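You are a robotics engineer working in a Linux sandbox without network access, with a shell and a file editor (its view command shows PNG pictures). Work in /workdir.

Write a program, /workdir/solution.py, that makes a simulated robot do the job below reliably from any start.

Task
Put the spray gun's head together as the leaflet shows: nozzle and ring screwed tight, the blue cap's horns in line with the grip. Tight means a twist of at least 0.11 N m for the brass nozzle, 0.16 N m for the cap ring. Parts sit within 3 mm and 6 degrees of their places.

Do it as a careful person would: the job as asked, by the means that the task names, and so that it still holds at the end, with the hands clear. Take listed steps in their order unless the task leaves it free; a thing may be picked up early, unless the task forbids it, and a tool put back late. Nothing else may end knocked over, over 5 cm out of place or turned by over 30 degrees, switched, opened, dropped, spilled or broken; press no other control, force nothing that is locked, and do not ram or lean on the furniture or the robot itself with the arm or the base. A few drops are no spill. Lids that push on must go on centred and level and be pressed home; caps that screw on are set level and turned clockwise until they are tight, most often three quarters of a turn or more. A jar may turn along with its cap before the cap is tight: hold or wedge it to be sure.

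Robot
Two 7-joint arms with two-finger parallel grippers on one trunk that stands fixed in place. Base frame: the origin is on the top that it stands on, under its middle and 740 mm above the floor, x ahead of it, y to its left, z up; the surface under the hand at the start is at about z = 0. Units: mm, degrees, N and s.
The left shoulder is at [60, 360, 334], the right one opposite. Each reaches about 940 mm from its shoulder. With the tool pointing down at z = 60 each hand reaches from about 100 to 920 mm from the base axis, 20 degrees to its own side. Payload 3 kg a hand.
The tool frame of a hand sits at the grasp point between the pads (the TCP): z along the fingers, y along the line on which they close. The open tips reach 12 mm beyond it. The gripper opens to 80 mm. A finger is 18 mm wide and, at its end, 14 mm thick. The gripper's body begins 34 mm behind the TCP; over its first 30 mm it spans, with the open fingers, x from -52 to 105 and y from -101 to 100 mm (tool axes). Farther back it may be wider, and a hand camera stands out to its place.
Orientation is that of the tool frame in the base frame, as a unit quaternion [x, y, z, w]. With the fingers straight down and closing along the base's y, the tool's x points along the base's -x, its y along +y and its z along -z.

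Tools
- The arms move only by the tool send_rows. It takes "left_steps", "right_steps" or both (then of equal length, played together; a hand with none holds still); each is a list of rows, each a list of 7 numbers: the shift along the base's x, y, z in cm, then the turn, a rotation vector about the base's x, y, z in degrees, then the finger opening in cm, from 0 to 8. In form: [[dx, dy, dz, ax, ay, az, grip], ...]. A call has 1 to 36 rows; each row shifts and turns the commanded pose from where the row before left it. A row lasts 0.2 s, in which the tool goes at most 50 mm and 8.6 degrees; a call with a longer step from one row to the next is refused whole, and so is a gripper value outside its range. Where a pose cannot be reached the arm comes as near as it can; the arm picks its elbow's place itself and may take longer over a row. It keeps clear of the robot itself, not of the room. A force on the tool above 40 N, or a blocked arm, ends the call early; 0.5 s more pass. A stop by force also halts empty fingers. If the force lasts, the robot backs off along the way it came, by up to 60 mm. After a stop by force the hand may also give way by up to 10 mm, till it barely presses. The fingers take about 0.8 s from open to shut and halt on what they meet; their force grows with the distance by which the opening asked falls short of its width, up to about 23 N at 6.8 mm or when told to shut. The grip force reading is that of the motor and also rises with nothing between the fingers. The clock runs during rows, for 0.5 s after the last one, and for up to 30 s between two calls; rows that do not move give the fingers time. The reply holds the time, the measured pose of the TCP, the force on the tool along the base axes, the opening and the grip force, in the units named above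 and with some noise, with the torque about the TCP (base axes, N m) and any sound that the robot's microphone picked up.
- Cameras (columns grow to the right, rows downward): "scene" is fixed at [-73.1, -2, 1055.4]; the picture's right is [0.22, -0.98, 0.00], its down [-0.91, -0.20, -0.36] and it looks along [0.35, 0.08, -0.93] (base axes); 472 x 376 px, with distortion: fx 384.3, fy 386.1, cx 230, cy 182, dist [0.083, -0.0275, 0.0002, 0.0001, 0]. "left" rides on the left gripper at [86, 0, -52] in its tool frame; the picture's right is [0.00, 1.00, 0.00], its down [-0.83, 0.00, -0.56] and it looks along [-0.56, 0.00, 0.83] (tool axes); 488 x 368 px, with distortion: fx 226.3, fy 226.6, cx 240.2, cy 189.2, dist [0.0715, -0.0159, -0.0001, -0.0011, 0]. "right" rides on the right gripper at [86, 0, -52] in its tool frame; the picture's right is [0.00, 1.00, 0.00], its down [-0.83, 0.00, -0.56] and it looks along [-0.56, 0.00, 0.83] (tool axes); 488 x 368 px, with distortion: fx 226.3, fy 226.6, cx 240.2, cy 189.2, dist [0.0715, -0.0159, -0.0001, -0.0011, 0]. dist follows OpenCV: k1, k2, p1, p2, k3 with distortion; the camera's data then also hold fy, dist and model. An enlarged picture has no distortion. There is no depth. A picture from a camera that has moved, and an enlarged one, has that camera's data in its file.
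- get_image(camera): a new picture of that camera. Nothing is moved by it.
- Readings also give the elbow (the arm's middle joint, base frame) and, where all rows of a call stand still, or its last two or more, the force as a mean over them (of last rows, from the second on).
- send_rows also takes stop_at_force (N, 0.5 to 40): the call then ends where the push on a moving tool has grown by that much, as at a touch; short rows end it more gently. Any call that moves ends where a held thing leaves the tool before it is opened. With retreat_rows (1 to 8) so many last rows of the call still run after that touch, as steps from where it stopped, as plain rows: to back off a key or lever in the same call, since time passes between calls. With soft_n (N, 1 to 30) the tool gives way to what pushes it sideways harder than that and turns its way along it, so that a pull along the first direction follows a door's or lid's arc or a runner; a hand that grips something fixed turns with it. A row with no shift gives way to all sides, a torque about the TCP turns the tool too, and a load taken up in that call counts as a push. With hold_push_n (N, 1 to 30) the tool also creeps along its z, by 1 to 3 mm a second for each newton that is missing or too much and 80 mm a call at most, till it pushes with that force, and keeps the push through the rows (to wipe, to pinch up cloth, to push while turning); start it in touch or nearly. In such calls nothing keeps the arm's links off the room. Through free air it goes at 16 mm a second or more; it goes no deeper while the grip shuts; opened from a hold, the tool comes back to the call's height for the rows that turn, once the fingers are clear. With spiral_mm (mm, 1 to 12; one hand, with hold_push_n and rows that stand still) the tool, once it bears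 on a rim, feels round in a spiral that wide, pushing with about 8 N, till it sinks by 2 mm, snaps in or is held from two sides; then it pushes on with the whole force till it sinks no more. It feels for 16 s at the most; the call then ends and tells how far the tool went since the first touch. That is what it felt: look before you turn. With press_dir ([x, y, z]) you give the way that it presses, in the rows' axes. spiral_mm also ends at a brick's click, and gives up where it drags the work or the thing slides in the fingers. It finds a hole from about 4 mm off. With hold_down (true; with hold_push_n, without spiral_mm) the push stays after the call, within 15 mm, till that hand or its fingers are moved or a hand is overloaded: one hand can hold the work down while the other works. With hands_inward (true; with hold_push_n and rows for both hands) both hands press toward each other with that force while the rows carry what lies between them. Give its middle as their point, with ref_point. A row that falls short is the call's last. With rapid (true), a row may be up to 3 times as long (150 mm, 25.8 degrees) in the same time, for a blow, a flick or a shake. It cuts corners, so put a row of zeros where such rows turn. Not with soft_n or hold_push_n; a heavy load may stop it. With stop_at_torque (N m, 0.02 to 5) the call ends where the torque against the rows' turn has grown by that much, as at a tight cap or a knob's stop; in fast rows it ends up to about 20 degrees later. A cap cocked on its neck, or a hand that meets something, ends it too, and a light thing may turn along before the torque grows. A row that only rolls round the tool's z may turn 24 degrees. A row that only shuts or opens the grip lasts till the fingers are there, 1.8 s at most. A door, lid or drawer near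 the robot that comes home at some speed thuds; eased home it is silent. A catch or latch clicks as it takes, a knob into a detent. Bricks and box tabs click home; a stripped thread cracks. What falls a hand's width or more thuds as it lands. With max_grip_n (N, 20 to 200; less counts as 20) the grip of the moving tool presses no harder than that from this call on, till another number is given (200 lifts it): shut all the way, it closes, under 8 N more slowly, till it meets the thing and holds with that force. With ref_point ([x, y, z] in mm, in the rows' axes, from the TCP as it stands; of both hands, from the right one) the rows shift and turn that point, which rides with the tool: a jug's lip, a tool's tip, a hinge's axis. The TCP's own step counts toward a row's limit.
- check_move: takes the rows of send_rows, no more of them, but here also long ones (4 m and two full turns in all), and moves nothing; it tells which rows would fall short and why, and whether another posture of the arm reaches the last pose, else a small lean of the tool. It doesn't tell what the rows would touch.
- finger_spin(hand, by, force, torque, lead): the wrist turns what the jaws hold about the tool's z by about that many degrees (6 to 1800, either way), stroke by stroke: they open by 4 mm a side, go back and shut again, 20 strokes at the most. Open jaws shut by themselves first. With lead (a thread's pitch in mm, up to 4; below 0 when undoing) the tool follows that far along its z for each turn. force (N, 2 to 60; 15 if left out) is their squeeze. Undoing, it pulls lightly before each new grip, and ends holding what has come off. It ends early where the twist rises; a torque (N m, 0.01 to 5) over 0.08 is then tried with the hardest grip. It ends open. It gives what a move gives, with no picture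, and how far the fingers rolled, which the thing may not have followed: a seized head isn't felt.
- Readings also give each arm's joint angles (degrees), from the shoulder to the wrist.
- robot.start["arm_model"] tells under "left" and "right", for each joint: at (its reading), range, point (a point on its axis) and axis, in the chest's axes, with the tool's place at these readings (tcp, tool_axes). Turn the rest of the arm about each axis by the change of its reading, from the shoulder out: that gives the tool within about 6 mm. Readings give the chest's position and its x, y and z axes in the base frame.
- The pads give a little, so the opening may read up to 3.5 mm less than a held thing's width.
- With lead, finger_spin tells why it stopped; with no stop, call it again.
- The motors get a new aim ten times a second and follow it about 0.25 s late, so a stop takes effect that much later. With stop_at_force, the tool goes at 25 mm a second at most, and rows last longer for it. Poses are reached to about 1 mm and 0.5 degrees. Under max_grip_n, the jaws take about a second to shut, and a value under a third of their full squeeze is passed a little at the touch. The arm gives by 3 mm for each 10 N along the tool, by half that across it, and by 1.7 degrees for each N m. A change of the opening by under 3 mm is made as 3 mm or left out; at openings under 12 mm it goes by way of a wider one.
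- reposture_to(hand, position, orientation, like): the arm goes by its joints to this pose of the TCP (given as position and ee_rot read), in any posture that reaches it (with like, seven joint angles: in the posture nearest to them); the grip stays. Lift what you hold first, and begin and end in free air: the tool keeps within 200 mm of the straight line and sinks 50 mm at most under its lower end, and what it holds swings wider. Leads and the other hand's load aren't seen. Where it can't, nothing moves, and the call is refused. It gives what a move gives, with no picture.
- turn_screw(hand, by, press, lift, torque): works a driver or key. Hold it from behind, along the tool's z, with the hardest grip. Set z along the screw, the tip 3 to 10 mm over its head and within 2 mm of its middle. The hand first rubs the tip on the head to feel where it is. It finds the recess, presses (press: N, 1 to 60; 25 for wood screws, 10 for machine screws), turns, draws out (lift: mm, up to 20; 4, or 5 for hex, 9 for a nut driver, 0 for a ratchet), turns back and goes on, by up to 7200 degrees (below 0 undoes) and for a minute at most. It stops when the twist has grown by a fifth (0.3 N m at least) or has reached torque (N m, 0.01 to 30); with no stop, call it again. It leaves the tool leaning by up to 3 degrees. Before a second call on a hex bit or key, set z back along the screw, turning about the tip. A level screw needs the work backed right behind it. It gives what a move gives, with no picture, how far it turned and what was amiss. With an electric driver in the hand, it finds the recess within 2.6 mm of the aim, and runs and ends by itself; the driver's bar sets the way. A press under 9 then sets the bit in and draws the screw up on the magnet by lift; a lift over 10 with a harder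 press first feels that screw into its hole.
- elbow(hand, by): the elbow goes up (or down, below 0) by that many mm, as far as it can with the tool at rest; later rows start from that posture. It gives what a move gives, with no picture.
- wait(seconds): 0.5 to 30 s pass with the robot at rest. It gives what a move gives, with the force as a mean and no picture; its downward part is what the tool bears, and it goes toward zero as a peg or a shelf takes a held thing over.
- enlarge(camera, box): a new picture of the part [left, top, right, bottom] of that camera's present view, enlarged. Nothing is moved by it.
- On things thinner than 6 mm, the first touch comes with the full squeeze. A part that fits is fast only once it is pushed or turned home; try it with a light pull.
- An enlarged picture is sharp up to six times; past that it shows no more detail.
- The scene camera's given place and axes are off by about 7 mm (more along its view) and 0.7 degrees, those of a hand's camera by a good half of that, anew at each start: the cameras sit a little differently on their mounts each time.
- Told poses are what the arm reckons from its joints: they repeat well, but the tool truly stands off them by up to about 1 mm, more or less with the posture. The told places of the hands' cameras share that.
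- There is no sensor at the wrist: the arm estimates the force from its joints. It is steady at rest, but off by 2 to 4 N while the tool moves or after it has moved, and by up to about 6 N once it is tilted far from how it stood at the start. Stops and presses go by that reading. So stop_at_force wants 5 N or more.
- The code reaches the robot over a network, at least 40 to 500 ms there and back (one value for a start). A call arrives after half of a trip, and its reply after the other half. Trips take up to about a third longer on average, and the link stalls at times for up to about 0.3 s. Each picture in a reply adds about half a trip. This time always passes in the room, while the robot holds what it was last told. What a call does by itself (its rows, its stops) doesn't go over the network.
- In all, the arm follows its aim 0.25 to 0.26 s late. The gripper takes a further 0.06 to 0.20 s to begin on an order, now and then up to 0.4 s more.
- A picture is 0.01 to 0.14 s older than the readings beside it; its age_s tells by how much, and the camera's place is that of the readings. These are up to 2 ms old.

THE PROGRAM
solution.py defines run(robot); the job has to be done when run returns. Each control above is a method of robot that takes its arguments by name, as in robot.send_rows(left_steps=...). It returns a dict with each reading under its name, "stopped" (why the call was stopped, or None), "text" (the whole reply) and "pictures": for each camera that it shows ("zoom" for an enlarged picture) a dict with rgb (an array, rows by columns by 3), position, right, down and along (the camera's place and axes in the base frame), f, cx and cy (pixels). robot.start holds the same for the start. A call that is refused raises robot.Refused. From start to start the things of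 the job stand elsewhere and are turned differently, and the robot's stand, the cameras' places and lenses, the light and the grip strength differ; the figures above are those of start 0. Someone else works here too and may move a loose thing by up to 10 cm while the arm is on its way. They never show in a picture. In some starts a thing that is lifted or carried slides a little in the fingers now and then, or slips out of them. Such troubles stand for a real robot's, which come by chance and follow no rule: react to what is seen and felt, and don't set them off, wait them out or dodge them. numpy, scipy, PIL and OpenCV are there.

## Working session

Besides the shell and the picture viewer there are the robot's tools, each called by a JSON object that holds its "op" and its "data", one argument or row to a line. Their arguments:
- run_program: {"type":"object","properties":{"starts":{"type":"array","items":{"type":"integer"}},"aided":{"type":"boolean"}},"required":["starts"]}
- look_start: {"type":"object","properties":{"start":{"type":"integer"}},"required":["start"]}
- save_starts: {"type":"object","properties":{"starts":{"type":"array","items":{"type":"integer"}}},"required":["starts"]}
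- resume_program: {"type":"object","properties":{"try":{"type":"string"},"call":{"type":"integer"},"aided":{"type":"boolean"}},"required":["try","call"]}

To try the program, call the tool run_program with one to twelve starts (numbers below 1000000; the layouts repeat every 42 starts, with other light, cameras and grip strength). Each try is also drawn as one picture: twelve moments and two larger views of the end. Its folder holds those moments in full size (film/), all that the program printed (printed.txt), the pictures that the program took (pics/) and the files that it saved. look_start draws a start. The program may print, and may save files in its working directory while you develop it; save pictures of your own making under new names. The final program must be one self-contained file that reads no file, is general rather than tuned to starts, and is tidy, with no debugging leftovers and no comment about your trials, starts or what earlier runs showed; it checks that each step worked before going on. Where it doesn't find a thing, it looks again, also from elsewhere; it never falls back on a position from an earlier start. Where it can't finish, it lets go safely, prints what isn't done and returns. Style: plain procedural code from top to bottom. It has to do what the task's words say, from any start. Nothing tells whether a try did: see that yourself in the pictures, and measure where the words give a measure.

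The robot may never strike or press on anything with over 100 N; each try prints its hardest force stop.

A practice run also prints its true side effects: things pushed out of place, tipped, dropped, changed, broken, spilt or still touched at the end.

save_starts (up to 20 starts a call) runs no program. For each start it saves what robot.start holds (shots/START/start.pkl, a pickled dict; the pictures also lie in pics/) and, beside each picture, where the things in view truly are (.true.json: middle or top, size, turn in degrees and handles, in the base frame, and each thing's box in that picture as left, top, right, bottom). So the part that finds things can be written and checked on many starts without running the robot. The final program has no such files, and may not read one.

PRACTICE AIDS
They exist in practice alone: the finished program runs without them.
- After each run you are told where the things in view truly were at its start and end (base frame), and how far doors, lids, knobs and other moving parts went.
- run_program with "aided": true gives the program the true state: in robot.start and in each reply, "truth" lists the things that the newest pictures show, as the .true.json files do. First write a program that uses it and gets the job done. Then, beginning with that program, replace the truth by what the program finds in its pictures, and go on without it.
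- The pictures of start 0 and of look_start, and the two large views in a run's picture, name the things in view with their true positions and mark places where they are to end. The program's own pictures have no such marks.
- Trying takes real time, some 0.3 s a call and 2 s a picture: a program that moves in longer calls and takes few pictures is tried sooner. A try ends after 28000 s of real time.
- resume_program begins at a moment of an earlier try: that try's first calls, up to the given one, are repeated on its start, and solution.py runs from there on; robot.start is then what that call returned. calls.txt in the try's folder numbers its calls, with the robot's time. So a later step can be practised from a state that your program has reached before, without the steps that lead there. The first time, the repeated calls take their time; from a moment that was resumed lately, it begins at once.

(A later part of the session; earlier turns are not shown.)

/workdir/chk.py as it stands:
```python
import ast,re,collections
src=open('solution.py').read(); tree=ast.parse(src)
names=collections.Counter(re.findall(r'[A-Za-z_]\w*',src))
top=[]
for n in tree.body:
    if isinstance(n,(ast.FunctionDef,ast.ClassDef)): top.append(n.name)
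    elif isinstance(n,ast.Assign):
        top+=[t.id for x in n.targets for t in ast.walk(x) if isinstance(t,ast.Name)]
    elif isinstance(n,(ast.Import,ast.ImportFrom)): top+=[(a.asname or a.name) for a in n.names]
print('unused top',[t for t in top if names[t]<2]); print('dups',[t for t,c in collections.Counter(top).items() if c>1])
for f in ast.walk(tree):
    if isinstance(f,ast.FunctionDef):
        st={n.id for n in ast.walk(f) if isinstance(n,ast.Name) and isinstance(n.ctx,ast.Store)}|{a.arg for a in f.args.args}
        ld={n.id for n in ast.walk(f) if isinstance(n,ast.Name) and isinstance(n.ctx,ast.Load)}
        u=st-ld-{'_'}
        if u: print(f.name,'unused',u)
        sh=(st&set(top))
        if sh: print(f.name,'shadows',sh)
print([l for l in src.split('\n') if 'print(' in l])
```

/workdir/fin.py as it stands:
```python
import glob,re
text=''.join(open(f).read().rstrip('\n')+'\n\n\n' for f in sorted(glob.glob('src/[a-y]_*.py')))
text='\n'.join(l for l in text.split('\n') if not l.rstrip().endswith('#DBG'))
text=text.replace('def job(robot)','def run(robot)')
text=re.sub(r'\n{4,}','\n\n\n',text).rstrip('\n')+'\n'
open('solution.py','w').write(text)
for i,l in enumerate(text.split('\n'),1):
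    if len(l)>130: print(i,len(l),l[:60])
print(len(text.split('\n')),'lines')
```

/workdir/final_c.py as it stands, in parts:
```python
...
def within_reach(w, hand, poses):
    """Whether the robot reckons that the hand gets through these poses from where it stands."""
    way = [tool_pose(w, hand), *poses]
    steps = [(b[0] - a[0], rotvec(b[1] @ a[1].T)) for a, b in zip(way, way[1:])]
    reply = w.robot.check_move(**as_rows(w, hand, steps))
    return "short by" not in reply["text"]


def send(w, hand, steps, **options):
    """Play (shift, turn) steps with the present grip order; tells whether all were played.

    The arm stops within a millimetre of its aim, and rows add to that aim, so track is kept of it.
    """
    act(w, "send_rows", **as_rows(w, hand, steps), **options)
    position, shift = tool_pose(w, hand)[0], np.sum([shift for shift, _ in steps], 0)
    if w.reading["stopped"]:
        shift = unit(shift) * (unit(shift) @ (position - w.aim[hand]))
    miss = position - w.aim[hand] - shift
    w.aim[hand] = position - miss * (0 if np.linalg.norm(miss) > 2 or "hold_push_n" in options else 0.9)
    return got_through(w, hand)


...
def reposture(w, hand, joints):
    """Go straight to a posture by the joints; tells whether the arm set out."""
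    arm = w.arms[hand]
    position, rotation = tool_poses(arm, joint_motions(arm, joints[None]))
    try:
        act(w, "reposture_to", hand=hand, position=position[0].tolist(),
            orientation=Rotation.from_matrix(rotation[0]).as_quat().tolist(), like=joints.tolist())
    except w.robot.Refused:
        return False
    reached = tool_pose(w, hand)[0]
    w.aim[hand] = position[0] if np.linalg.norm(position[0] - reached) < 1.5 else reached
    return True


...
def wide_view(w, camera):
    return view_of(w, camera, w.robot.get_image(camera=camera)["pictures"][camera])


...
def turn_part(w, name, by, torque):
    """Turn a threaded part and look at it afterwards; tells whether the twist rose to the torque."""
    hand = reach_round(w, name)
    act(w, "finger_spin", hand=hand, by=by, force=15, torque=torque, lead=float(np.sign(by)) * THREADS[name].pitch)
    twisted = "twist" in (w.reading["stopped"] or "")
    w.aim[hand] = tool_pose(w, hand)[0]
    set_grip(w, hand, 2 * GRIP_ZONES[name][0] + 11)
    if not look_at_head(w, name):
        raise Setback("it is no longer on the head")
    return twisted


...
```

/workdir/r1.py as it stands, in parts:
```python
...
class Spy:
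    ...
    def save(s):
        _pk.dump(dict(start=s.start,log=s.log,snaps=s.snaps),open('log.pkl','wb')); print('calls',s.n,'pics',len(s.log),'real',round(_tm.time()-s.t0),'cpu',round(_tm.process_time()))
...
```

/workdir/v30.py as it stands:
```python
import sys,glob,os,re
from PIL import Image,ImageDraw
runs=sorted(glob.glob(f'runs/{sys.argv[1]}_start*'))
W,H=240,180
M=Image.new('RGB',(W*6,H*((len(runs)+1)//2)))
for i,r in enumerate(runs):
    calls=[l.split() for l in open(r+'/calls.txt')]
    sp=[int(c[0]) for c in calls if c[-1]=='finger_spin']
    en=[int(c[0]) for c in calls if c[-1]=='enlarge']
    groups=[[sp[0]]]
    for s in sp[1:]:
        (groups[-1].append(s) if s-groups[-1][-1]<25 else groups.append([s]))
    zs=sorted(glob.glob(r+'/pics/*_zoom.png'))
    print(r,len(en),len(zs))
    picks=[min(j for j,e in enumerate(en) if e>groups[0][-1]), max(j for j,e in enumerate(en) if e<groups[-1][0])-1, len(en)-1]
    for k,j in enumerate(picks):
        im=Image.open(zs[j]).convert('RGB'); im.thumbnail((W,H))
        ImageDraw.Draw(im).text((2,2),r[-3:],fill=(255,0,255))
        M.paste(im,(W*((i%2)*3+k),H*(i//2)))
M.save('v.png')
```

```bash
cd /workdir && python3 fin.py && python3 chk.py | head -3 && python3 -m py_compile solution.py && cp solution.py final_d.py && cp -r src src_062
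```

```text
2174 lines
unused top ['run']
dups []
['            print(f"The {name}: {setback}. Beginning again.")', '        print("The head is together: nozzle and ring are tight, and the horns are in line with the grip.")', '        print(f"Stopping: {trouble}. Not done: {\', \'.join(to_do)}.")']
```

{"op": "run_program", "data": {
  "starts": [270,271,272,273,274,275,276,277,278,279,280,281],
  "aided": false
}}

```text
start 270: the program ran to its end; ended at 756 s after 315 calls; force stops 1, the hardest at 40 N; side effects: none; picture: runs/062_start270/film.png
truly, at the start (base frame, mm): nozzle seal middle [219.0, 158.0, 14.0], turned -177.0 degrees; air baffle middle [234.0, 268.0, 14.0], turned -107.0 degrees; air cap middle [481.0, 123.0, 14.0], turned 77.0 degrees; brass nozzle middle [400.0, 101.0, 18.0], turned 166.0 degrees; cap ring middle [257.0, -265.0, 20.0], turned 13.0 degrees; spray gun leaflet middle [610.0, -43.0, 133.0], turned -87.0 degrees; spray gun middle [310.0, 13.0, 93.0], turned -90.0 degrees
truly, at the end (base frame, mm): air baffle middle [310.0, -5.0, 154.0], turned -117.0 degrees; air cap middle [309.0, -5.0, 176.0], turned 91.0 degrees; brass nozzle middle [310.0, -5.0, 170.0], turned -120.0 degrees; cap ring middle [310.0, -5.0, 154.0], turned -25.0 degrees
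The nozzle: it has slipped out of the fingers. Beginning again.
The cap: it has slipped out of the fingers. Beginning again.
The cap: it has slipped out of the fingers. Beginning again.
The cap: it has slipped out of the fingers. Beginning again.
The cap: the fingers did not get round it. Beginning again.
The head is together: nozzle and ring are tight, and the horns are in line with the grip.

start 271: the program ran to its end; ended at 517 s after 239 calls; force stops 0; side effects: none; picture: runs/062_start271/film.png
truly, at the start (base frame, mm): nozzle seal middle [139.0, 44.0, 5.0], turned 74.0 degrees; air baffle middle [419.0, 3.0, 14.0], turned 94.0 degrees; air cap middle [417.0, 55.0, 27.0], turned 109.0 degrees; brass nozzle middle [167.0, 31.0, 9.0], turned -176.0 degrees; cap ring middle [334.0, -349.0, 16.0], turned 90.0 degrees; spray gun leaflet middle [600.0, -98.0, 133.0], turned -86.0 degrees
truly, at the end (base frame, mm): air cap middle [310.0, -54.0, 176.0], turned 89.0 degrees; brass nozzle middle [310.0, -55.0, 170.0], turned -27.0 degrees; cap ring middle [310.0, -55.0, 154.0], turned -108.0 degrees
The baffle: it sits askew in the fingers. Beginning again.
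The head is together: nozzle and ring are tight, and the horns are in line with the grip.

start 272: the program ran to its end; ended at 545 s after 225 calls; force stops 0; side effects: none; picture: runs/062_start272/film.png
truly, at the start (base frame, mm): nozzle seal middle [171.0, 152.0, 5.0], turned 144.0 degrees; air baffle middle [228.0, 235.0, 14.0], turned -110.0 degrees; air cap middle [225.0, -184.0, 27.0], turned -53.0 degrees; brass nozzle middle [224.0, -271.0, 18.0], turned -159.0 degrees; cap ring middle [302.0, -298.0, 16.0], turned -156.0 degrees; spray gun leaflet middle [571.0, 50.0, 133.0], turned -87.0 degrees
truly, at the end (base frame, mm): nozzle seal middle [310.0, -5.0, 153.0], turned 173.0 degrees; air baffle middle [311.0, -6.0, 154.0], turned -118.0 degrees; air cap middle [310.0, -5.0, 176.0], turned -90.0 degrees; brass nozzle middle [310.0, -5.0, 170.0], turned -117.0 degrees; cap ring middle [310.0, -5.0, 154.0], turned -44.0 degrees
The head is together: nozzle and ring are tight, and the horns are in line with the grip.

start 273: the program ran to its end; ended at 576 s after 239 calls; force stops 0; side effects: none; picture: runs/062_start273/film.png
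truly, at the start (base frame, mm): nozzle seal middle [209.0, 330.0, 10.0], turned -164.0 degrees; air baffle middle [286.0, 393.0, 14.0], turned 7.0 degrees; air cap middle [196.0, -100.0, 18.0], turned -84.0 degrees; brass nozzle middle [199.0, -32.0, 9.0], turned 127.0 degrees; cap ring middle [379.0, -15.0, 20.0], turned -143.0 degrees; spray gun leaflet middle [595.0, 161.0, 133.0], turned -86.0 degrees; spray gun middle [310.0, 163.0, 93.0], turned -90.0 degrees; spray gun work board middle [330.0, 150.0, 5.0], turned -90.0 degrees
truly, at the end (base frame, mm): air baffle middle [310.0, 145.0, 154.0], turned -1.0 degrees; air cap middle [310.0, 145.0, 176.0], turned 92.0 degrees; cap ring middle [310.0, 145.0, 154.0], turned -160.0 degrees
The nozzle: it is not where it was seen. Beginning again.
The head is together: nozzle and ring are tight, and the horns are in line with the grip.

start 274: the program ran to its end; ended at 539 s after 213 calls; force stops 0; side effects: none; picture: runs/062_start274/film.png
truly, at the start (base frame, mm): nozzle seal middle [141.0, 135.0, 5.0], turned -104.0 degrees; air baffle middle [448.0, 137.0, 13.0], turned -87.0 degrees; air cap middle [414.0, -103.0, 27.0], turned -110.0 degrees; brass nozzle middle [212.0, -51.0, 18.0], turned -89.0 degrees; cap ring middle [403.0, -242.0, 20.0], turned 77.0 degrees; spray gun leaflet middle [604.0, 4.0, 133.0], turned -83.0 degrees
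truly, at the end (base frame, mm): air cap middle [311.0, -5.0, 176.0], turned -90.0 degrees; brass nozzle middle [310.0, -5.0, 170.0], turned -108.0 degrees; cap ring middle [310.0, -5.0, 154.0], turned 89.0 degrees
The head is together: nozzle and ring are tight, and the horns are in line with the grip.

start 275: the program ran to its end; ended at 513 s after 214 calls; force stops 0; side effects: none; picture: runs/062_start275/film.png
truly, at the start (base frame, mm): nozzle seal middle [229.0, 202.0, 14.0], turned -112.0 degrees; air baffle middle [254.0, 286.0, 11.0], turned -66.0 degrees; air cap middle [397.0, -310.0, 18.0], turned -99.0 degrees; brass nozzle middle [206.0, 57.0, 9.0], turned 19.0 degrees; cap ring middle [418.0, 92.0, 20.0], turned -81.0 degrees; spray gun leaflet middle [620.0, 41.0, 133.0], turned -92.0 degrees; spray gun middle [310.0, 13.0, 93.0], turned -90.0 degrees
truly, at the end (base frame, mm): air cap middle [310.0, -4.0, 176.0], turned -91.0 degrees; cap ring middle [310.0, -4.0, 154.0], turned -49.0 degrees
The baffle: it is not where it was seen. Beginning again.
The head is together: nozzle and ring are tight, and the horns are in line with the grip.

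start 276: the program ran to its end; ended at 889 s after 320 calls; force stops 0; side effects: none; picture: runs/062_start276/film.png
truly, at the start (base frame, mm): nozzle seal middle [157.0, -198.0, 9.0], turned 91.0 degrees; air baffle middle [221.0, -64.0, 11.0], turned -117.0 degrees; air cap middle [364.0, -541.0, 27.0], turned 34.0 degrees; brass nozzle middle [346.0, -309.0, 18.0], turned -155.0 degrees; cap ring middle [282.0, -642.0, 17.0], turned 18.0 degrees; spray gun leaflet middle [561.0, -347.0, 133.0], turned -89.0 degrees; spray gun middle [260.0, -337.0, 93.0], turned -90.0 degrees; spray gun work board middle [280.0, -350.0, 5.0], turned -90.0 degrees
truly, at the end (base frame, mm): nozzle seal middle [260.0, -355.0, 153.0], turned -60.0 degrees; air baffle middle [260.0, -354.0, 154.0], turned 25.0 degrees; air cap middle [261.0, -355.0, 176.0], turned -91.0 degrees; brass nozzle middle [260.0, -354.0, 170.0], turned -170.0 degrees; cap ring middle [260.0, -354.0, 154.0], turned 104.0 degrees
The cap: it has slipped out of the fingers. Beginning again.
The head is together: nozzle and ring are tight, and the horns are in line with the grip.

start 277: the program ran to its end; ended at 558 s after 224 calls; force stops 0; side effects: none; picture: runs/062_start277/film.png
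truly, at the start (base frame, mm): air baffle middle [209.0, 266.0, 11.0], turned -27.0 degrees; air cap middle [335.0, -176.0, 27.0], turned 99.0 degrees; brass nozzle middle [214.0, -84.0, 18.0], turned -102.0 degrees; cap ring middle [418.0, -55.0, 20.0], turned -165.0 degrees; spray gun leaflet middle [570.0, -29.0, 133.0], turned -89.0 degrees
truly, at the end (base frame, mm): air cap middle [310.0, -5.0, 176.0], turned 88.0 degrees; brass nozzle middle [310.0, -5.0, 170.0], turned -163.0 degrees; cap ring middle [310.0, -5.0, 154.0], turned -165.0 degrees
The head is together: nozzle and ring are tight, and the horns are in line with the grip.

start 278: the program ran to its end; ended at 554 s after 218 calls; force stops 0; side effects: none; picture: runs/062_start278/film.png
truly, at the start (base frame, mm): nozzle seal middle [226.0, 265.0, 14.0], turned -84.0 degrees; air baffle middle [376.0, 312.0, 14.0], turned 37.0 degrees; air cap middle [371.0, -80.0, 27.0], turned -144.0 degrees; brass nozzle middle [157.0, -193.0, 10.0], turned 142.0 degrees; cap ring middle [169.0, -40.0, 20.0], turned -21.0 degrees; spray gun leaflet middle [546.0, 6.0, 133.0], turned -93.0 degrees; spray gun middle [260.0, 63.0, 93.0], turned -90.0 degrees
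truly, at the end (base frame, mm): air baffle middle [260.0, 45.0, 154.0], turned 54.0 degrees; air cap middle [261.0, 45.0, 176.0], turned -91.0 degrees; brass nozzle middle [260.0, 45.0, 170.0], turned -103.0 degrees; cap ring middle [260.0, 45.0, 154.0], turned -50.0 degrees
The cap: it is not where it was seen. Beginning again.
The head is together: nozzle and ring are tight, and the horns are in line with the grip.

start 279: the program ran to its end; ended at 640 s after 232 calls; force stops 0; side effects: none; picture: runs/062_start279/film.png
truly, at the start (base frame, mm): nozzle seal middle [284.0, 287.0, 14.0], turned -95.0 degrees; air baffle middle [418.0, 262.0, 14.0], turned 117.0 degrees; air cap middle [197.0, 118.0, 22.0], turned 104.0 degrees; brass nozzle middle [196.0, 187.0, 9.0], turned -44.0 degrees; cap ring middle [283.0, -156.0, 20.0], turned 36.0 degrees; spray gun leaflet middle [580.0, 51.0, 133.0], turned -93.0 degrees; spray gun middle [310.0, 113.0, 93.0], turned -90.0 degrees; spray gun work board middle [330.0, 100.0, 5.0], turned -90.0 degrees
truly, at the end (base frame, mm): air baffle middle [309.0, 94.0, 154.0], turned 136.0 degrees; air cap middle [309.0, 95.0, 176.0], turned 90.0 degrees; brass nozzle middle [310.0, 95.0, 170.0], turned -167.0 degrees; cap ring middle [310.0, 95.0, 154.0], turned 164.0 degrees
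The ring: it is not where it was seen. Beginning again.
The head is together: nozzle and ring are tight, and the horns are in line with the grip.

start 280: the program ran to its end; ended at 546 s after 218 calls; force stops 0; side effects: none; picture: runs/062_start280/film.png
truly, at the start (base frame, mm): nozzle seal middle [195.0, 143.0, 5.0], turned -70.0 degrees; air baffle middle [351.0, 324.0, 14.0], turned 113.0 degrees; air cap middle [405.0, 135.0, 27.0], turned 33.0 degrees; brass nozzle middle [203.0, 16.0, 9.0], turned 172.0 degrees; cap ring middle [399.0, -235.0, 19.0], turned 160.0 degrees; spray gun leaflet middle [580.0, 23.0, 133.0], turned -87.0 degrees; spray gun middle [310.0, 63.0, 93.0], turned -90.0 degrees; spray gun work board middle [330.0, 50.0, 5.0], turned -90.0 degrees
truly, at the end (base frame, mm): air cap middle [310.0, 44.0, 176.0], turned -90.0 degrees; brass nozzle middle [310.0, 45.0, 170.0], turned 136.0 degrees; cap ring middle [310.0, 45.0, 154.0], turned -118.0 degrees
The head is together: nozzle and ring are tight, and the horns are in line with the grip.

start 281: the program ran to its end; ended at 837 s after 305 calls; force stops 0; side effects: none; picture: runs/062_start281/film.png
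truly, at the start (base frame, mm): nozzle seal middle [75.0, 189.0, 5.0], turned -156.0 degrees; air baffle middle [258.0, 231.0, 14.0], turned 0.0 degrees; air cap middle [383.0, 171.0, 27.0], turned -51.0 degrees; brass nozzle middle [164.0, -209.0, 18.0], turned -113.0 degrees; cap ring middle [292.0, -153.0, 20.0], turned 61.0 degrees; spray gun leaflet middle [539.0, 95.0, 133.0], turned -86.0 degrees
truly, at the end (base frame, mm): air cap middle [260.0, 46.0, 176.0], turned 91.0 degrees; brass nozzle middle [260.0, 46.0, 170.0], turned 80.0 degrees; cap ring middle [260.0, 46.0, 154.0], turned 102.0 degrees
The seal: it is not where it was seen. Beginning again.
The head is together: nozzle and ring are tight, and the horns are in line with the grip.
```

```bash
cd /workdir && python3 v30.py 062 >/dev/null; python3 -c "
from PIL import Image
Image.open('v.png').resize((1080,810)).save('v.png')"; awk '{printf "%s:%.1f:%s ", $1,$2-t,$4; t=$2} END{print ""}' runs/062_start270/calls.txt | sed 's/send_rows/sr/g; s/enlarge/z/g; s/reposture_to/R/g; s/check_move/ck/g; s/get_image/im/g' | grep -o "[0-9]*:[0-9.]*:ck\( [0-9]*:[0-9.]*:\(sr\|wait\|ck\)\)*\|[0-9]*:[0-9.]*:R [0-9]*:[0-9.]*:wait [0-9]*:[0-9.]*:[a-zA-Z]*"
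```

```text
22:10.0:ck 23:1.2:sr 24:2.8:sr 25:1.1:sr 26:1.7:sr
38:1.4:ck 39:0.9:sr 40:2.7:sr 41:1.3:sr 42:1.7:sr
60:5.8:ck 61:1.0:sr 62:2.7:sr 63:1.6:sr 64:1.7:sr
77:1.6:ck 78:1.0:sr 79:2.6:sr 80:1.3:sr 81:1.4:sr 82:1.2:wait 83:1.3:sr
96:1.7:ck 97:0.9:sr 98:2.7:sr 99:1.4:sr 100:1.7:sr
136:1.8:ck 137:1.1:sr 138:2.8:sr 139:1.1:sr 140:1.7:sr
159:6.6:ck 160:1.0:sr 161:2.8:sr 162:1.1:sr 163:1.7:sr
176:5.4:ck 177:1.0:sr 178:2.7:sr 179:1.4:sr 180:1.7:sr
182:5.2:R 183:1.2:wait 184:1.4:sr
199:4.8:ck 200:1.0:sr 201:2.7:sr 202:1.3:sr 203:1.7:sr
205:9.1:R 206:1.2:wait 207:1.3:sr
217:4.1:ck 218:1.0:sr 219:2.7:sr 220:1.3:sr 221:1.8:sr
224:2.4:R 225:1.3:wait 226:1.5:sr
235:5.6:ck 236:1.0:sr 237:2.7:sr 238:2.4:sr
251:5.1:ck 252:1.0:sr 253:2.7:sr 254:2.1:sr 255:1.7:sr
275:1.4:ck 276:0.9:sr 277:2.7:sr 278:1.8:sr 279:1.8:sr
```

View /workdir/v.png

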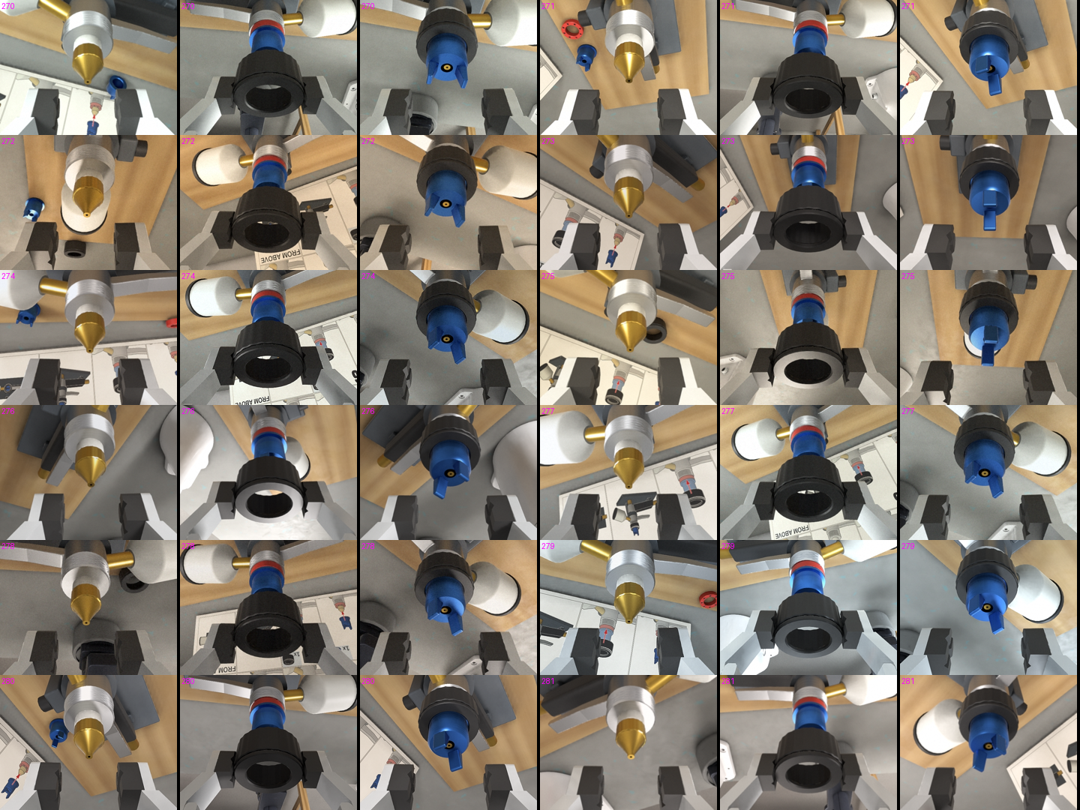

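```bash
cd /workdir && cat > solution.py <<'E'
def run(robot):
    s=robot.start
    print(s["stopped"], [(s[h+"_position"],s[h+"_width"]) for h in ("left","right")])
E
```

```text
(no output)
```

{"op": "resume_program", "data": {
  "try": "062_start270",
  "call": 237
}}

```text
start 270: the program ran to its end; ended at 525 s after 0 calls; force stops 0; side effects: gun is still touched; picture: runs/063_start270/film.png
truly, at the start (base frame, mm): nozzle seal middle [219.0, 158.0, 14.0], turned -177.0 degrees; air baffle middle [234.0, 268.0, 14.0], turned -107.0 degrees; air cap middle [481.0, 123.0, 14.0], turned 77.0 degrees; brass nozzle middle [400.0, 101.0, 18.0], turned 166.0 degrees; cap ring middle [257.0, -265.0, 20.0], turned 13.0 degrees; spray gun leaflet middle [610.0, -43.0, 133.0], turned -87.0 degrees; spray gun middle [310.0, 13.0, 93.0], turned -90.0 degrees
truly, at the end (base frame, mm): air baffle middle [310.0, -6.0, 154.0], turned -118.0 degrees; air cap middle [384.0, 70.0, 27.0], turned 157.0 degrees; brass nozzle middle [310.0, -5.0, 170.0], turned -120.0 degrees; cap ring middle [257.0, -265.0, 20.0], turned 13.0 degrees; spray gun work board middle [330.0, 0.0, 5.0], turned -90.0 degrees; spray gun middle [310.0, 13.0, 93.0], turned -90.0 degrees; spray gun leaflet middle [610.0, -43.0, 133.0], turned -87.0 degrees
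stopped in row 7 (left hand): the force on the tool changed by as much as was asked; the commanded pose now lies on the row's line, as far along as the tool got [([384.8, 68.4, 34.5], 41.0), ([299.4, -560.8, 457.1], 46.9)]
```

```bash
cd /workdir && cp final_d.py solution.py
```

```text
(no output)
```

```bash
cd /workdir && cat > solution.py <<'E'
def run(robot):
    s=robot.start
    print(s["stopped"], [(s[h+"_position"],s[h+"_ee_rot"],s[h+"_width"]) for h in ("left","right")])
E
```

```text
(no output)
```

{"op": "resume_program", "data": {
  "try": "062_start270",
  "call": 254
}}

```text
start 270: the program ran to its end; ended at 562 s after 0 calls; force stops 0; side effects: gun aircap is still touched; picture: runs/064_start270/film.png
truly, at the start (base frame, mm): nozzle seal middle [219.0, 158.0, 14.0], turned -177.0 degrees; air baffle middle [234.0, 268.0, 14.0], turned -107.0 degrees; air cap middle [481.0, 123.0, 14.0], turned 77.0 degrees; brass nozzle middle [400.0, 101.0, 18.0], turned 166.0 degrees; cap ring middle [257.0, -265.0, 20.0], turned 13.0 degrees; spray gun leaflet middle [610.0, -43.0, 133.0], turned -87.0 degrees; spray gun middle [310.0, 13.0, 93.0], turned -90.0 degrees
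truly, at the end (base frame, mm): air cap middle [385.0, 69.0, 27.0], turned 157.0 degrees; cap ring middle [257.0, -265.0, 20.0], turned 13.0 degrees; spray gun work board middle [330.0, 0.0, 5.0], turned -90.0 degrees; spray gun middle [310.0, 13.0, 93.0], turned -90.0 degrees; spray gun leaflet middle [610.0, -43.0, 133.0], turned -87.0 degrees
None [([300.0, 560.8, 457.7], [0.0, 1.0, 0.0, -0.002], 41.0), ([384.6, 69.0, 26.2], [0.965, 0.261, 0.0, 0.002], 26.4)]
```

```bash
cd /workdir && cp final_d.py solution.py
```

```text
(no output)
```

```bash
cd /workdir && awk '{if($1>=255)printf "%s:%.1f:%s ", $1,$2-t,$4; t=$2} END{print ""}' runs/062_start270/calls.txt | sed 's/send_rows/sr/g; s/enlarge/z/g; s/reposture_to/R/g; s/check_move/ck/g; s/get_image/im/g; s/finger_spin/FS/g'; cat > solution.py <<'E'
def run(robot):
    s=robot.start
    print(s["stopped"], [(s[h+"_position"],s[h+"_width"]) for h in ("left","right")])
E
```

```text
255:1.7:sr 256:0.3:z 257:2.4:R 258:2.2:R 259:0.3:z 260:2.3:sr 261:0.2:z 262:1.8:sr 263:2.7:sr 264:1.2:wait 265:1.3:sr 266:1.4:sr 267:0.2:z 268:3.1:R 269:1.8:R 270:2.2:sr 271:2.2:R 272:1.9:R 273:1.9:R 274:0.2:z 275:1.4:ck 276:0.9:sr 277:2.7:sr 278:1.8:sr 279:1.8:sr 280:0.2:z 281:2.2:R 282:2.1:R 283:2.0:R 284:0.3:z 285:2.5:sr 286:0.2:z 287:1.8:sr 288:3.5:sr 289:1.3:wait 290:1.1:sr 291:1.3:sr 292:0.3:z 293:1.5:sr 294:2.6:sr 295:65.8:FS 296:1.1:sr 297:1.6:sr 298:0.2:z 299:1.5:sr 300:2.9:sr 301:24.2:FS 302:1.2:sr 303:1.5:sr 304:0.2:z 305:1.5:sr 306:2.8:sr 307:12.9:FS 308:1.2:sr 309:1.5:sr 310:0.2:z 311:1.9:sr 312:0.3:z 313:4.1:sr 314:2.1:R 315:2.2:R 
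```

{"op": "resume_program", "data": {
  "try": "062_start270",
  "call": 278
}}

```text
start 270: the program ran to its end; ended at 602 s after 0 calls; force stops 0; side effects: gun ring is still touched; picture: runs/065_start270/film.png
truly, at the start (base frame, mm): nozzle seal middle [219.0, 158.0, 14.0], turned -177.0 degrees; air baffle middle [234.0, 268.0, 14.0], turned -107.0 degrees; air cap middle [481.0, 123.0, 14.0], turned 77.0 degrees; brass nozzle middle [400.0, 101.0, 18.0], turned 166.0 degrees; cap ring middle [257.0, -265.0, 20.0], turned 13.0 degrees; spray gun leaflet middle [610.0, -43.0, 133.0], turned -87.0 degrees; spray gun middle [310.0, 13.0, 93.0], turned -90.0 degrees
truly, at the end (base frame, mm): air baffle middle [310.0, -6.0, 154.0], turned -118.0 degrees; air cap middle [309.0, -6.0, 176.0], turned 95.0 degrees; spray gun work board middle [330.0, 0.0, 5.0], turned -90.0 degrees; spray gun middle [310.0, 13.0, 93.0], turned -90.0 degrees; spray gun leaflet middle [610.0, -43.0, 133.0], turned -87.0 degrees
None [([256.2, -266.7, 29.0], 42.8), ([382.1, -387.9, 538.1], 37.2)]
```

```bash
cd /workdir && cp final_d.py solution.py
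```

```text
(no output)
```

```bash
cd /workdir && cat > solution.py <<'E'
def run(robot):
    s=robot.start
    print(s["stopped"], [(s[h+"_position"],s[h+"_width"]) for h in ("left","right")])
E
```

```text
(no output)
```

{"op": "resume_program", "data": {
  "try": "062_start270",
  "call": 315
}}

```text
start 270: the program ran to its end; ended at 758 s after 0 calls; force stops 1, the hardest at 40 N; side effects: none; picture: runs/066_start270/film.png
truly, at the start (base frame, mm): nozzle seal middle [219.0, 158.0, 14.0], turned -177.0 degrees; air baffle middle [234.0, 268.0, 14.0], turned -107.0 degrees; air cap middle [481.0, 123.0, 14.0], turned 77.0 degrees; brass nozzle middle [400.0, 101.0, 18.0], turned 166.0 degrees; cap ring middle [257.0, -265.0, 20.0], turned 13.0 degrees; spray gun leaflet middle [610.0, -43.0, 133.0], turned -87.0 degrees; spray gun middle [310.0, 13.0, 93.0], turned -90.0 degrees
truly, at the end (base frame, mm): air cap middle [309.0, -5.0, 176.0], turned 96.0 degrees; cap ring middle [310.0, -5.0, 154.0], turned -28.0 degrees
None [([299.0, 561.4, 457.9], 38.4), ([382.3, -388.0, 537.9], 37.2)]
```

```bash
cd /workdir && cp final_d.py solution.py
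```

```text
(no output)
```

```bash
cd /workdir && cat > solution.py <<'E'
def run(robot):
    s=robot.start
    print(s["stopped"], [(s[h+"_position"],s[h+"_width"]) for h in ("left","right")])
E
```

```text
(no output)
```

{"op": "resume_program", "data": {
  "try": "062_start270",
  "call": 295
}}

```text
start 270: the program ran to its end; ended at 692 s after 0 calls; force stops 0; side effects: none; picture: runs/067_start270/film.png
truly, at the start (base frame, mm): nozzle seal middle [219.0, 158.0, 14.0], turned -177.0 degrees; air baffle middle [234.0, 268.0, 14.0], turned -107.0 degrees; air cap middle [481.0, 123.0, 14.0], turned 77.0 degrees; brass nozzle middle [400.0, 101.0, 18.0], turned 166.0 degrees; cap ring middle [257.0, -265.0, 20.0], turned 13.0 degrees; spray gun leaflet middle [610.0, -43.0, 133.0], turned -87.0 degrees; spray gun middle [310.0, 13.0, 93.0], turned -90.0 degrees
truly, at the end (base frame, mm): air cap middle [309.0, -6.0, 176.0], turned 96.0 degrees; cap ring middle [310.0, -5.0, 154.0], turned 89.0 degrees; spray gun middle [310.0, 13.0, 93.0], turned -90.0 degrees; spray gun work board middle [330.0, 0.0, 5.0], turned -90.0 degrees; spray gun leaflet middle [610.0, -43.0, 133.0], turned -87.0 degrees
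None [([309.5, -5.5, 163.1], 64.4), ([382.1, -387.9, 538.1], 37.2)]
```

```bash
cd /workdir && cp final_d.py solution.py
```

```text
(no output)
```

```bash
cd /workdir && cat > solution.py <<'E'
def run(robot):
    s=robot.start
    print(s["stopped"], [(s[h+"_position"],s[h+"_width"]) for h in ("left","right")])
E
```

```text
(no output)
```

{"op": "resume_program", "data": {
  "try": "062_start270",
  "call": 307
}}

```text
start 270: the program ran to its end; ended at 744 s after 0 calls; force stops 0; side effects: none; picture: runs/068_start270/film.png
truly, at the start (base frame, mm): nozzle seal middle [219.0, 158.0, 14.0], turned -177.0 degrees; air baffle middle [234.0, 268.0, 14.0], turned -107.0 degrees; air cap middle [481.0, 123.0, 14.0], turned 77.0 degrees; brass nozzle middle [400.0, 101.0, 18.0], turned 166.0 degrees; cap ring middle [257.0, -265.0, 20.0], turned 13.0 degrees; spray gun leaflet middle [610.0, -43.0, 133.0], turned -87.0 degrees; spray gun middle [310.0, 13.0, 93.0], turned -90.0 degrees
truly, at the end (base frame, mm): air cap middle [309.0, -6.0, 176.0], turned 96.0 degrees; brass nozzle middle [310.0, -5.0, 170.0], turned -120.0 degrees; cap ring middle [310.0, -5.0, 154.0], turned -34.0 degrees; spray gun middle [310.0, 13.0, 93.0], turned -90.0 degrees; spray gun work board middle [330.0, 0.0, 5.0], turned -90.0 degrees; spray gun leaflet middle [610.0, -43.0, 133.0], turned -87.0 degrees
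the twist at the wrist rose to the torque asked for [([308.9, -6.9, 162.9], 66.8), ([382.1, -387.9, 538.1], 37.2)]
```

```bash
cd /workdir && cp final_d.py solution.py; grep -h "passed its limit" runs/0[3-6]*/dbg.txt | cut -c1-260 | head -20
```

```text
  [116] 264.0 send_r r  p[279.5, 191.8, 22.1] F[0.6, -1.6, 0.7] T[0.24, 0.0, -0.04] w36.2/0.0 q[65, 38, 3, 116, -3, 27, -140] stopped in row 1 (right hand): the force on the tool passed its limit at 40 N (the readings are from after the stop); the commanded po
  [45] 68.2 send_r r  p[236.9, 42.5, 29.7] F[-2.9, -0.6, 4.8] T[0.01, 0.09, 0.13] w0.0/24.4 q[88, 27, -10, 138, -68, 44, -24] stopped in row 1 (right hand): the force on the tool passed its limit at 40 N (the readings are from after the stop); the commanded po
  [142] 368.3 send_r l  p[479.2, 455.3, 12.7] F[0.9, -0.5, 0.6] T[0.0, -0.03, -0.02] w41.2/0.1 q[-60, 33, 36, 142, -61, 21, -14] stopped in row 1 (left hand): the force on the tool passed its limit at 40 N (the readings are from after the stop); the commanded 
```

```bash
cd /workdir && cat > solution.py <<'E'
def run(robot):
    s=robot.start
    print(s["stopped"], [(s[h+"_position"],s[h+"_width"]) for h in ("left","right")])
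E
```

```text
(no output)
```

{"op": "resume_program", "data": {
  "try": "062_start270",
  "call": 311
}}

```text
start 270: the program ran to its end; ended at 749 s after 0 calls; force stops 0; side effects: none; picture: runs/069_start270/film.png
truly, at the start (base frame, mm): nozzle seal middle [219.0, 158.0, 14.0], turned -177.0 degrees; air baffle middle [234.0, 268.0, 14.0], turned -107.0 degrees; air cap middle [481.0, 123.0, 14.0], turned 77.0 degrees; brass nozzle middle [400.0, 101.0, 18.0], turned 166.0 degrees; cap ring middle [257.0, -265.0, 20.0], turned 13.0 degrees; spray gun leaflet middle [610.0, -43.0, 133.0], turned -87.0 degrees; spray gun middle [310.0, 13.0, 93.0], turned -90.0 degrees
truly, at the end (base frame, mm): air cap middle [309.0, -6.0, 176.0], turned 96.0 degrees; brass nozzle middle [310.0, -5.0, 170.0], turned -120.0 degrees; cap ring middle [310.0, -5.0, 154.0], turned -34.0 degrees; spray gun middle [310.0, 13.0, 93.0], turned -90.0 degrees; spray gun work board middle [330.0, 0.0, 5.0], turned -90.0 degrees; spray gun leaflet middle [610.0, -43.0, 133.0], turned -87.0 degrees
None [([309.3, -6.6, 214.1], 37.7), ([382.1, -387.9, 538.1], 37.2)]
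```

```bash
cd /workdir && cp final_d.py solution.py
```

```text
(no output)
```

```bash
cd /workdir && cat > solution.py <<'E'
def run(robot):
    s=robot.start
    print(s["stopped"], [(s[h+"_position"],s[h+"_width"]) for h in ("left","right")])
E
```

```text
(no output)
```

{"op": "resume_program", "data": {
  "try": "062_start270",
  "call": 314
}}

```text
start 270: the program ran to its end; ended at 756 s after 0 calls; force stops 0; side effects: none; picture: runs/070_start270/film.png
truly, at the start (base frame, mm): nozzle seal middle [219.0, 158.0, 14.0], turned -177.0 degrees; air baffle middle [234.0, 268.0, 14.0], turned -107.0 degrees; air cap middle [481.0, 123.0, 14.0], turned 77.0 degrees; brass nozzle middle [400.0, 101.0, 18.0], turned 166.0 degrees; cap ring middle [257.0, -265.0, 20.0], turned 13.0 degrees; spray gun leaflet middle [610.0, -43.0, 133.0], turned -87.0 degrees; spray gun middle [310.0, 13.0, 93.0], turned -90.0 degrees
truly, at the end (base frame, mm): air cap middle [309.0, -6.0, 176.0], turned 96.0 degrees; brass nozzle middle [310.0, -5.0, 170.0], turned -120.0 degrees; cap ring middle [310.0, -5.0, 154.0], turned -34.0 degrees
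None [([447.0, 303.6, 375.5], 37.7), ([382.4, -387.9, 537.9], 37.2)]
```

```bash
cd /workdir && cp final_d.py solution.py
```

```text
(no output)
```

```bash
cd /workdir && cmp solution.py final_d.py && echo same
```

```text
same
```

{"op": "run_program", "data": {
  "starts": [294,295,296,297,298,299,300,301,302,303,304,305],
  "aided": false
}}

```text
start 294: the program ran to its end; ended at 574 s after 235 calls; force stops 0; side effects: none; picture: runs/071_start294/film.png
truly, at the start (base frame, mm): nozzle seal middle [126.0, 202.0, 5.0], turned 111.0 degrees; air baffle middle [347.0, 354.0, 14.0], turned -132.0 degrees; air cap middle [349.0, -98.0, 27.0], turned -94.0 degrees; brass nozzle middle [257.0, -148.0, 18.0], turned -125.0 degrees; cap ring middle [121.0, -20.0, 11.0], turned 41.0 degrees; spray gun leaflet middle [537.0, 7.0, 133.0], turned -94.0 degrees
truly, at the end (base frame, mm): nozzle seal middle [260.0, 95.0, 153.0], turned 79.0 degrees; air baffle middle [259.0, 96.0, 154.0], turned -171.0 degrees; air cap middle [260.0, 95.0, 176.0], turned -93.0 degrees; brass nozzle middle [260.0, 95.0, 170.0], turned -3.0 degrees; cap ring middle [260.0, 95.0, 154.0], turned 82.0 degrees
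The nozzle: it has slipped out of the fingers. Beginning again.
The head is together: nozzle and ring are tight, and the horns are in line with the grip.

start 295: the program ran to its end; ended at 536 s after 215 calls; force stops 0; side effects: none; picture: runs/071_start295/film.png
truly, at the start (base frame, mm): nozzle seal middle [162.0, 167.0, 5.0], turned -140.0 degrees; air baffle middle [227.0, 272.0, 14.0], turned -13.0 degrees; air cap middle [360.0, -210.0, 27.0], turned 84.0 degrees; brass nozzle middle [204.0, -85.0, 10.0], turned 95.0 degrees; cap ring middle [394.0, -293.0, 16.0], turned -145.0 degrees; spray gun leaflet middle [588.0, -115.0, 133.0], turned -91.0 degrees; spray gun middle [310.0, 13.0, 93.0], turned -90.0 degrees; spray gun work board middle [330.0, 0.0, 5.0], turned -90.0 degrees
truly, at the end (base frame, mm): nozzle seal middle [310.0, -5.0, 153.0], turned 160.0 degrees; air baffle middle [310.0, -5.0, 154.0], turned -4.0 degrees; air cap middle [310.0, -6.0, 176.0], turned 90.0 degrees; brass nozzle middle [310.0, -5.0, 170.0], turned -148.0 degrees; cap ring middle [310.0, -5.0, 154.0], turned -115.0 degrees
The nozzle: it has slipped out of the fingers. Beginning again.
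The head is together: nozzle and ring are tight, and the horns are in line with the grip.

start 296: the program ran to its end; ended at 743 s after 285 calls; force stops 0; side effects: none; picture: runs/071_start296/film.png
truly, at the start (base frame, mm): nozzle seal middle [126.0, 217.0, 5.0], turned -78.0 degrees; air baffle middle [276.0, 334.0, 12.0], turned -31.0 degrees; air cap middle [150.0, -254.0, 18.0], turned -1.0 degrees; brass nozzle middle [316.0, -118.0, 18.0], turned 134.0 degrees; cap ring middle [348.0, -259.0, 11.0], turned 174.0 degrees; spray gun leaflet middle [537.0, 93.0, 133.0], turned -93.0 degrees; spray gun middle [260.0, 63.0, 93.0], turned -90.0 degrees
truly, at the end (base frame, mm): air cap middle [260.0, 45.0, 176.0], turned 94.0 degrees; brass nozzle middle [260.0, 45.0, 170.0], turned -68.0 degrees; cap ring middle [260.0, 45.0, 154.0], turned 57.0 degrees
The head is together: nozzle and ring are tight, and the horns are in line with the grip.

start 297: the program ran to its end; ended at 660 s after 249 calls; force stops 0; side effects: none; picture: runs/071_start297/film.png
truly, at the start (base frame, mm): nozzle seal middle [153.0, 203.0, 5.0], turned 72.0 degrees; air baffle middle [340.0, 246.0, 14.0], turned -116.0 degrees; air cap middle [152.0, -29.0, 23.0], turned 26.0 degrees; brass nozzle middle [240.0, -252.0, 9.0], turned 55.0 degrees; cap ring middle [292.0, -244.0, 16.0], turned 93.0 degrees; spray gun leaflet middle [529.0, 87.0, 133.0], turned -87.0 degrees
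truly, at the end (base frame, mm): air cap middle [260.0, 45.0, 176.0], turned 92.0 degrees; brass nozzle middle [260.0, 45.0, 170.0], turned -121.0 degrees; cap ring middle [260.0, 45.0, 154.0], turned 99.0 degrees
The head is together: nozzle and ring are tight, and the horns are in line with the grip.

start 298: the program ran to its end; ended at 494 s after 200 calls; force stops 0; side effects: none; picture: runs/071_start298/film.png
truly, at the start (base frame, mm): nozzle seal middle [202.0, 281.0, 5.0], turned -33.0 degrees; air baffle middle [212.0, 57.0, 13.0], turned -158.0 degrees; air cap middle [306.0, -129.0, 27.0], turned 154.0 degrees; brass nozzle middle [187.0, -138.0, 9.0], turned -133.0 degrees; cap ring middle [404.0, 43.0, 20.0], turned 152.0 degrees; spray gun leaflet middle [569.0, 39.0, 133.0], turned -93.0 degrees
truly, at the end (base frame, mm): air cap middle [309.0, 95.0, 176.0], turned -91.0 degrees; brass nozzle middle [310.0, 95.0, 170.0], turned 80.0 degrees; cap ring middle [310.0, 95.0, 154.0], turned 53.0 degrees
The head is together: nozzle and ring are tight, and the horns are in line with the grip.

start 299: the program ran to its end; ended at 684 s after 238 calls; force stops 0; side effects: none; picture: runs/071_start299/film.png
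truly, at the start (base frame, mm): nozzle seal middle [253.0, 224.0, 14.0], turned 139.0 degrees; air baffle middle [371.0, 278.0, 14.0], turned 126.0 degrees; air cap middle [196.0, 25.0, 18.0], turned 30.0 degrees; brass nozzle middle [413.0, -215.0, 18.0], turned -18.0 degrees; cap ring middle [225.0, -171.0, 20.0], turned -48.0 degrees; spray gun leaflet middle [598.0, 20.0, 133.0], turned -94.0 degrees
truly, at the end (base frame, mm): air cap middle [311.0, -5.0, 176.0], turned 90.0 degrees; brass nozzle middle [310.0, -5.0, 170.0], turned -116.0 degrees; cap ring middle [310.0, -5.0, 154.0], turned -48.0 degrees
The seal: it is not where it was seen. Beginning again.
The head is together: nozzle and ring are tight, and the horns are in line with the grip.

start 300: the program ran to its end; ended at 664 s after 271 calls; force stops 0; side effects: none; picture: runs/071_start300/film.png
truly, at the start (base frame, mm): air baffle middle [232.0, 285.0, 12.0], turned -129.0 degrees; air cap middle [362.0, 75.0, 22.0], turned -17.0 degrees; cap ring middle [209.0, -188.0, 20.0], turned 121.0 degrees; spray gun leaflet middle [502.0, 2.0, 133.0], turned -89.0 degrees
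truly, at the end (base frame, mm): air cap middle [210.0, -6.0, 176.0], turned 90.0 degrees; brass nozzle middle [210.0, -5.0, 170.0], turned -71.0 degrees; cap ring middle [210.0, -5.0, 154.0], turned 160.0 degrees
The head is together: nozzle and ring are tight, and the horns are in line with the grip.

start 301: the program ran to its end; ended at 576 s after 241 calls; force stops 0; side effects: none; picture: runs/071_start301/film.png
truly, at the start (base frame, mm): nozzle seal middle [252.0, 217.0, 14.0], turned -79.0 degrees; air baffle middle [289.0, 297.0, 5.0], turned -144.0 degrees; air cap middle [303.0, -318.0, 14.0], turned 170.0 degrees; brass nozzle middle [231.0, -99.0, 18.0], turned 4.0 degrees; cap ring middle [456.0, 76.0, 17.0], turned 37.0 degrees; spray gun leaflet middle [613.0, -56.0, 133.0], turned -93.0 degrees
truly, at the end (base frame, mm): air cap middle [310.0, -5.0, 176.0], turned 91.0 degrees; cap ring middle [310.0, -5.0, 154.0], turned 54.0 degrees
The cap: it has slipped out of the fingers. Beginning again.
The head is together: nozzle and ring are tight, and the horns are in line with the grip.

start 302: the program ran to its end; ended at 665 s after 262 calls; force stops 0; side effects: none; picture: runs/071_start302/film.png
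truly, at the start (base frame, mm): air baffle middle [427.0, 127.0, 14.0], turned -72.0 degrees; air cap middle [216.0, -222.0, 27.0], turned 98.0 degrees; brass nozzle middle [314.0, -178.0, 18.0], turned -45.0 degrees; cap ring middle [398.0, -253.0, 20.0], turned -43.0 degrees; spray gun leaflet middle [567.0, 51.0, 133.0], turned -88.0 degrees
truly, at the end (base frame, mm): nozzle seal middle [310.0, -6.0, 153.0], turned -71.0 degrees; air baffle middle [309.0, -5.0, 154.0], turned -57.0 degrees; air cap middle [310.0, -6.0, 176.0], turned 93.0 degrees; brass nozzle middle [310.0, -6.0, 170.0], turned 79.0 degrees; cap ring middle [310.0, -6.0, 154.0], turned -28.0 degrees
The head is together: nozzle and ring are tight, and the horns are in line with the grip.

start 303: the program ran to its end; ended at 440 s after 187 calls; force stops 0; side effects: none; picture: runs/071_start303/film.png
truly, at the start (base frame, mm): nozzle seal middle [235.0, 168.0, 14.0], turned -86.0 degrees; air baffle middle [420.0, 254.0, 14.0], turned -97.0 degrees; air cap middle [316.0, -308.0, 18.0], turned -142.0 degrees; brass nozzle middle [268.0, -224.0, 18.0], turned 14.0 degrees; cap ring middle [404.0, -90.0, 20.0], turned -151.0 degrees; spray gun leaflet middle [576.0, -69.0, 133.0], turned -92.0 degrees; spray gun middle [310.0, 13.0, 93.0], turned -90.0 degrees; spray gun work board middle [330.0, 0.0, 5.0], turned -90.0 degrees
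truly, at the end (base frame, mm): air baffle middle [310.0, -4.0, 154.0], turned -108.0 degrees; air cap middle [310.0, -5.0, 176.0], turned -90.0 degrees; brass nozzle middle [310.0, -5.0, 170.0], turned 139.0 degrees; cap ring middle [310.0, -5.0, 154.0], turned -167.0 degrees
The head is together: nozzle and ring are tight, and the horns are in line with the grip.

start 304: the program ran to its end; ended at 530 s after 208 calls; force stops 0; side effects: none; picture: runs/071_start304/film.png
truly, at the start (base frame, mm): nozzle seal middle [155.0, 150.0, 5.0], turned 9.0 degrees; air baffle middle [420.0, 25.0, 14.0], turned -42.0 degrees; air cap middle [196.0, -55.0, 22.0], turned -37.0 degrees; brass nozzle middle [309.0, -186.0, 18.0], turned -77.0 degrees; cap ring middle [303.0, -259.0, 20.0], turned 99.0 degrees; spray gun leaflet middle [604.0, -65.0, 133.0], turned -90.0 degrees
truly, at the end (base frame, mm): air cap middle [311.0, -4.0, 176.0], turned 87.0 degrees; brass nozzle middle [310.0, -4.0, 170.0], turned -98.0 degrees; cap ring middle [310.0, -4.0, 154.0], turned 119.0 degrees
The head is together: nozzle and ring are tight, and the horns are in line with the grip.

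start 305: the program ran to its end; ended at 675 s after 280 calls; force stops 0; side effects: none; picture: runs/071_start305/film.png
truly, at the start (base frame, mm): nozzle seal middle [177.0, 175.0, 14.0], turned -100.0 degrees; air baffle middle [217.0, 237.0, 11.0], turned -29.0 degrees; air cap middle [293.0, -215.0, 27.0], turned 88.0 degrees; brass nozzle middle [343.0, -347.0, 9.0], turned 138.0 degrees; cap ring middle [217.0, -303.0, 20.0], turned 95.0 degrees; spray gun leaflet middle [536.0, 3.0, 133.0], turned -96.0 degrees; spray gun middle [260.0, -37.0, 93.0], turned -90.0 degrees; spray gun work board middle [280.0, -50.0, 5.0], turned -90.0 degrees
truly, at the end (base frame, mm): nozzle seal middle [261.0, -55.0, 153.0], turned -61.0 degrees; air baffle middle [261.0, -56.0, 154.0], turned 9.0 degrees; air cap middle [260.0, -55.0, 176.0], turned 90.0 degrees; brass nozzle middle [260.0, -55.0, 170.0], turned -137.0 degrees; cap ring middle [260.0, -55.0, 154.0], turned 38.0 degrees
The head is together: nozzle and ring are tight, and the horns are in line with the grip.
```

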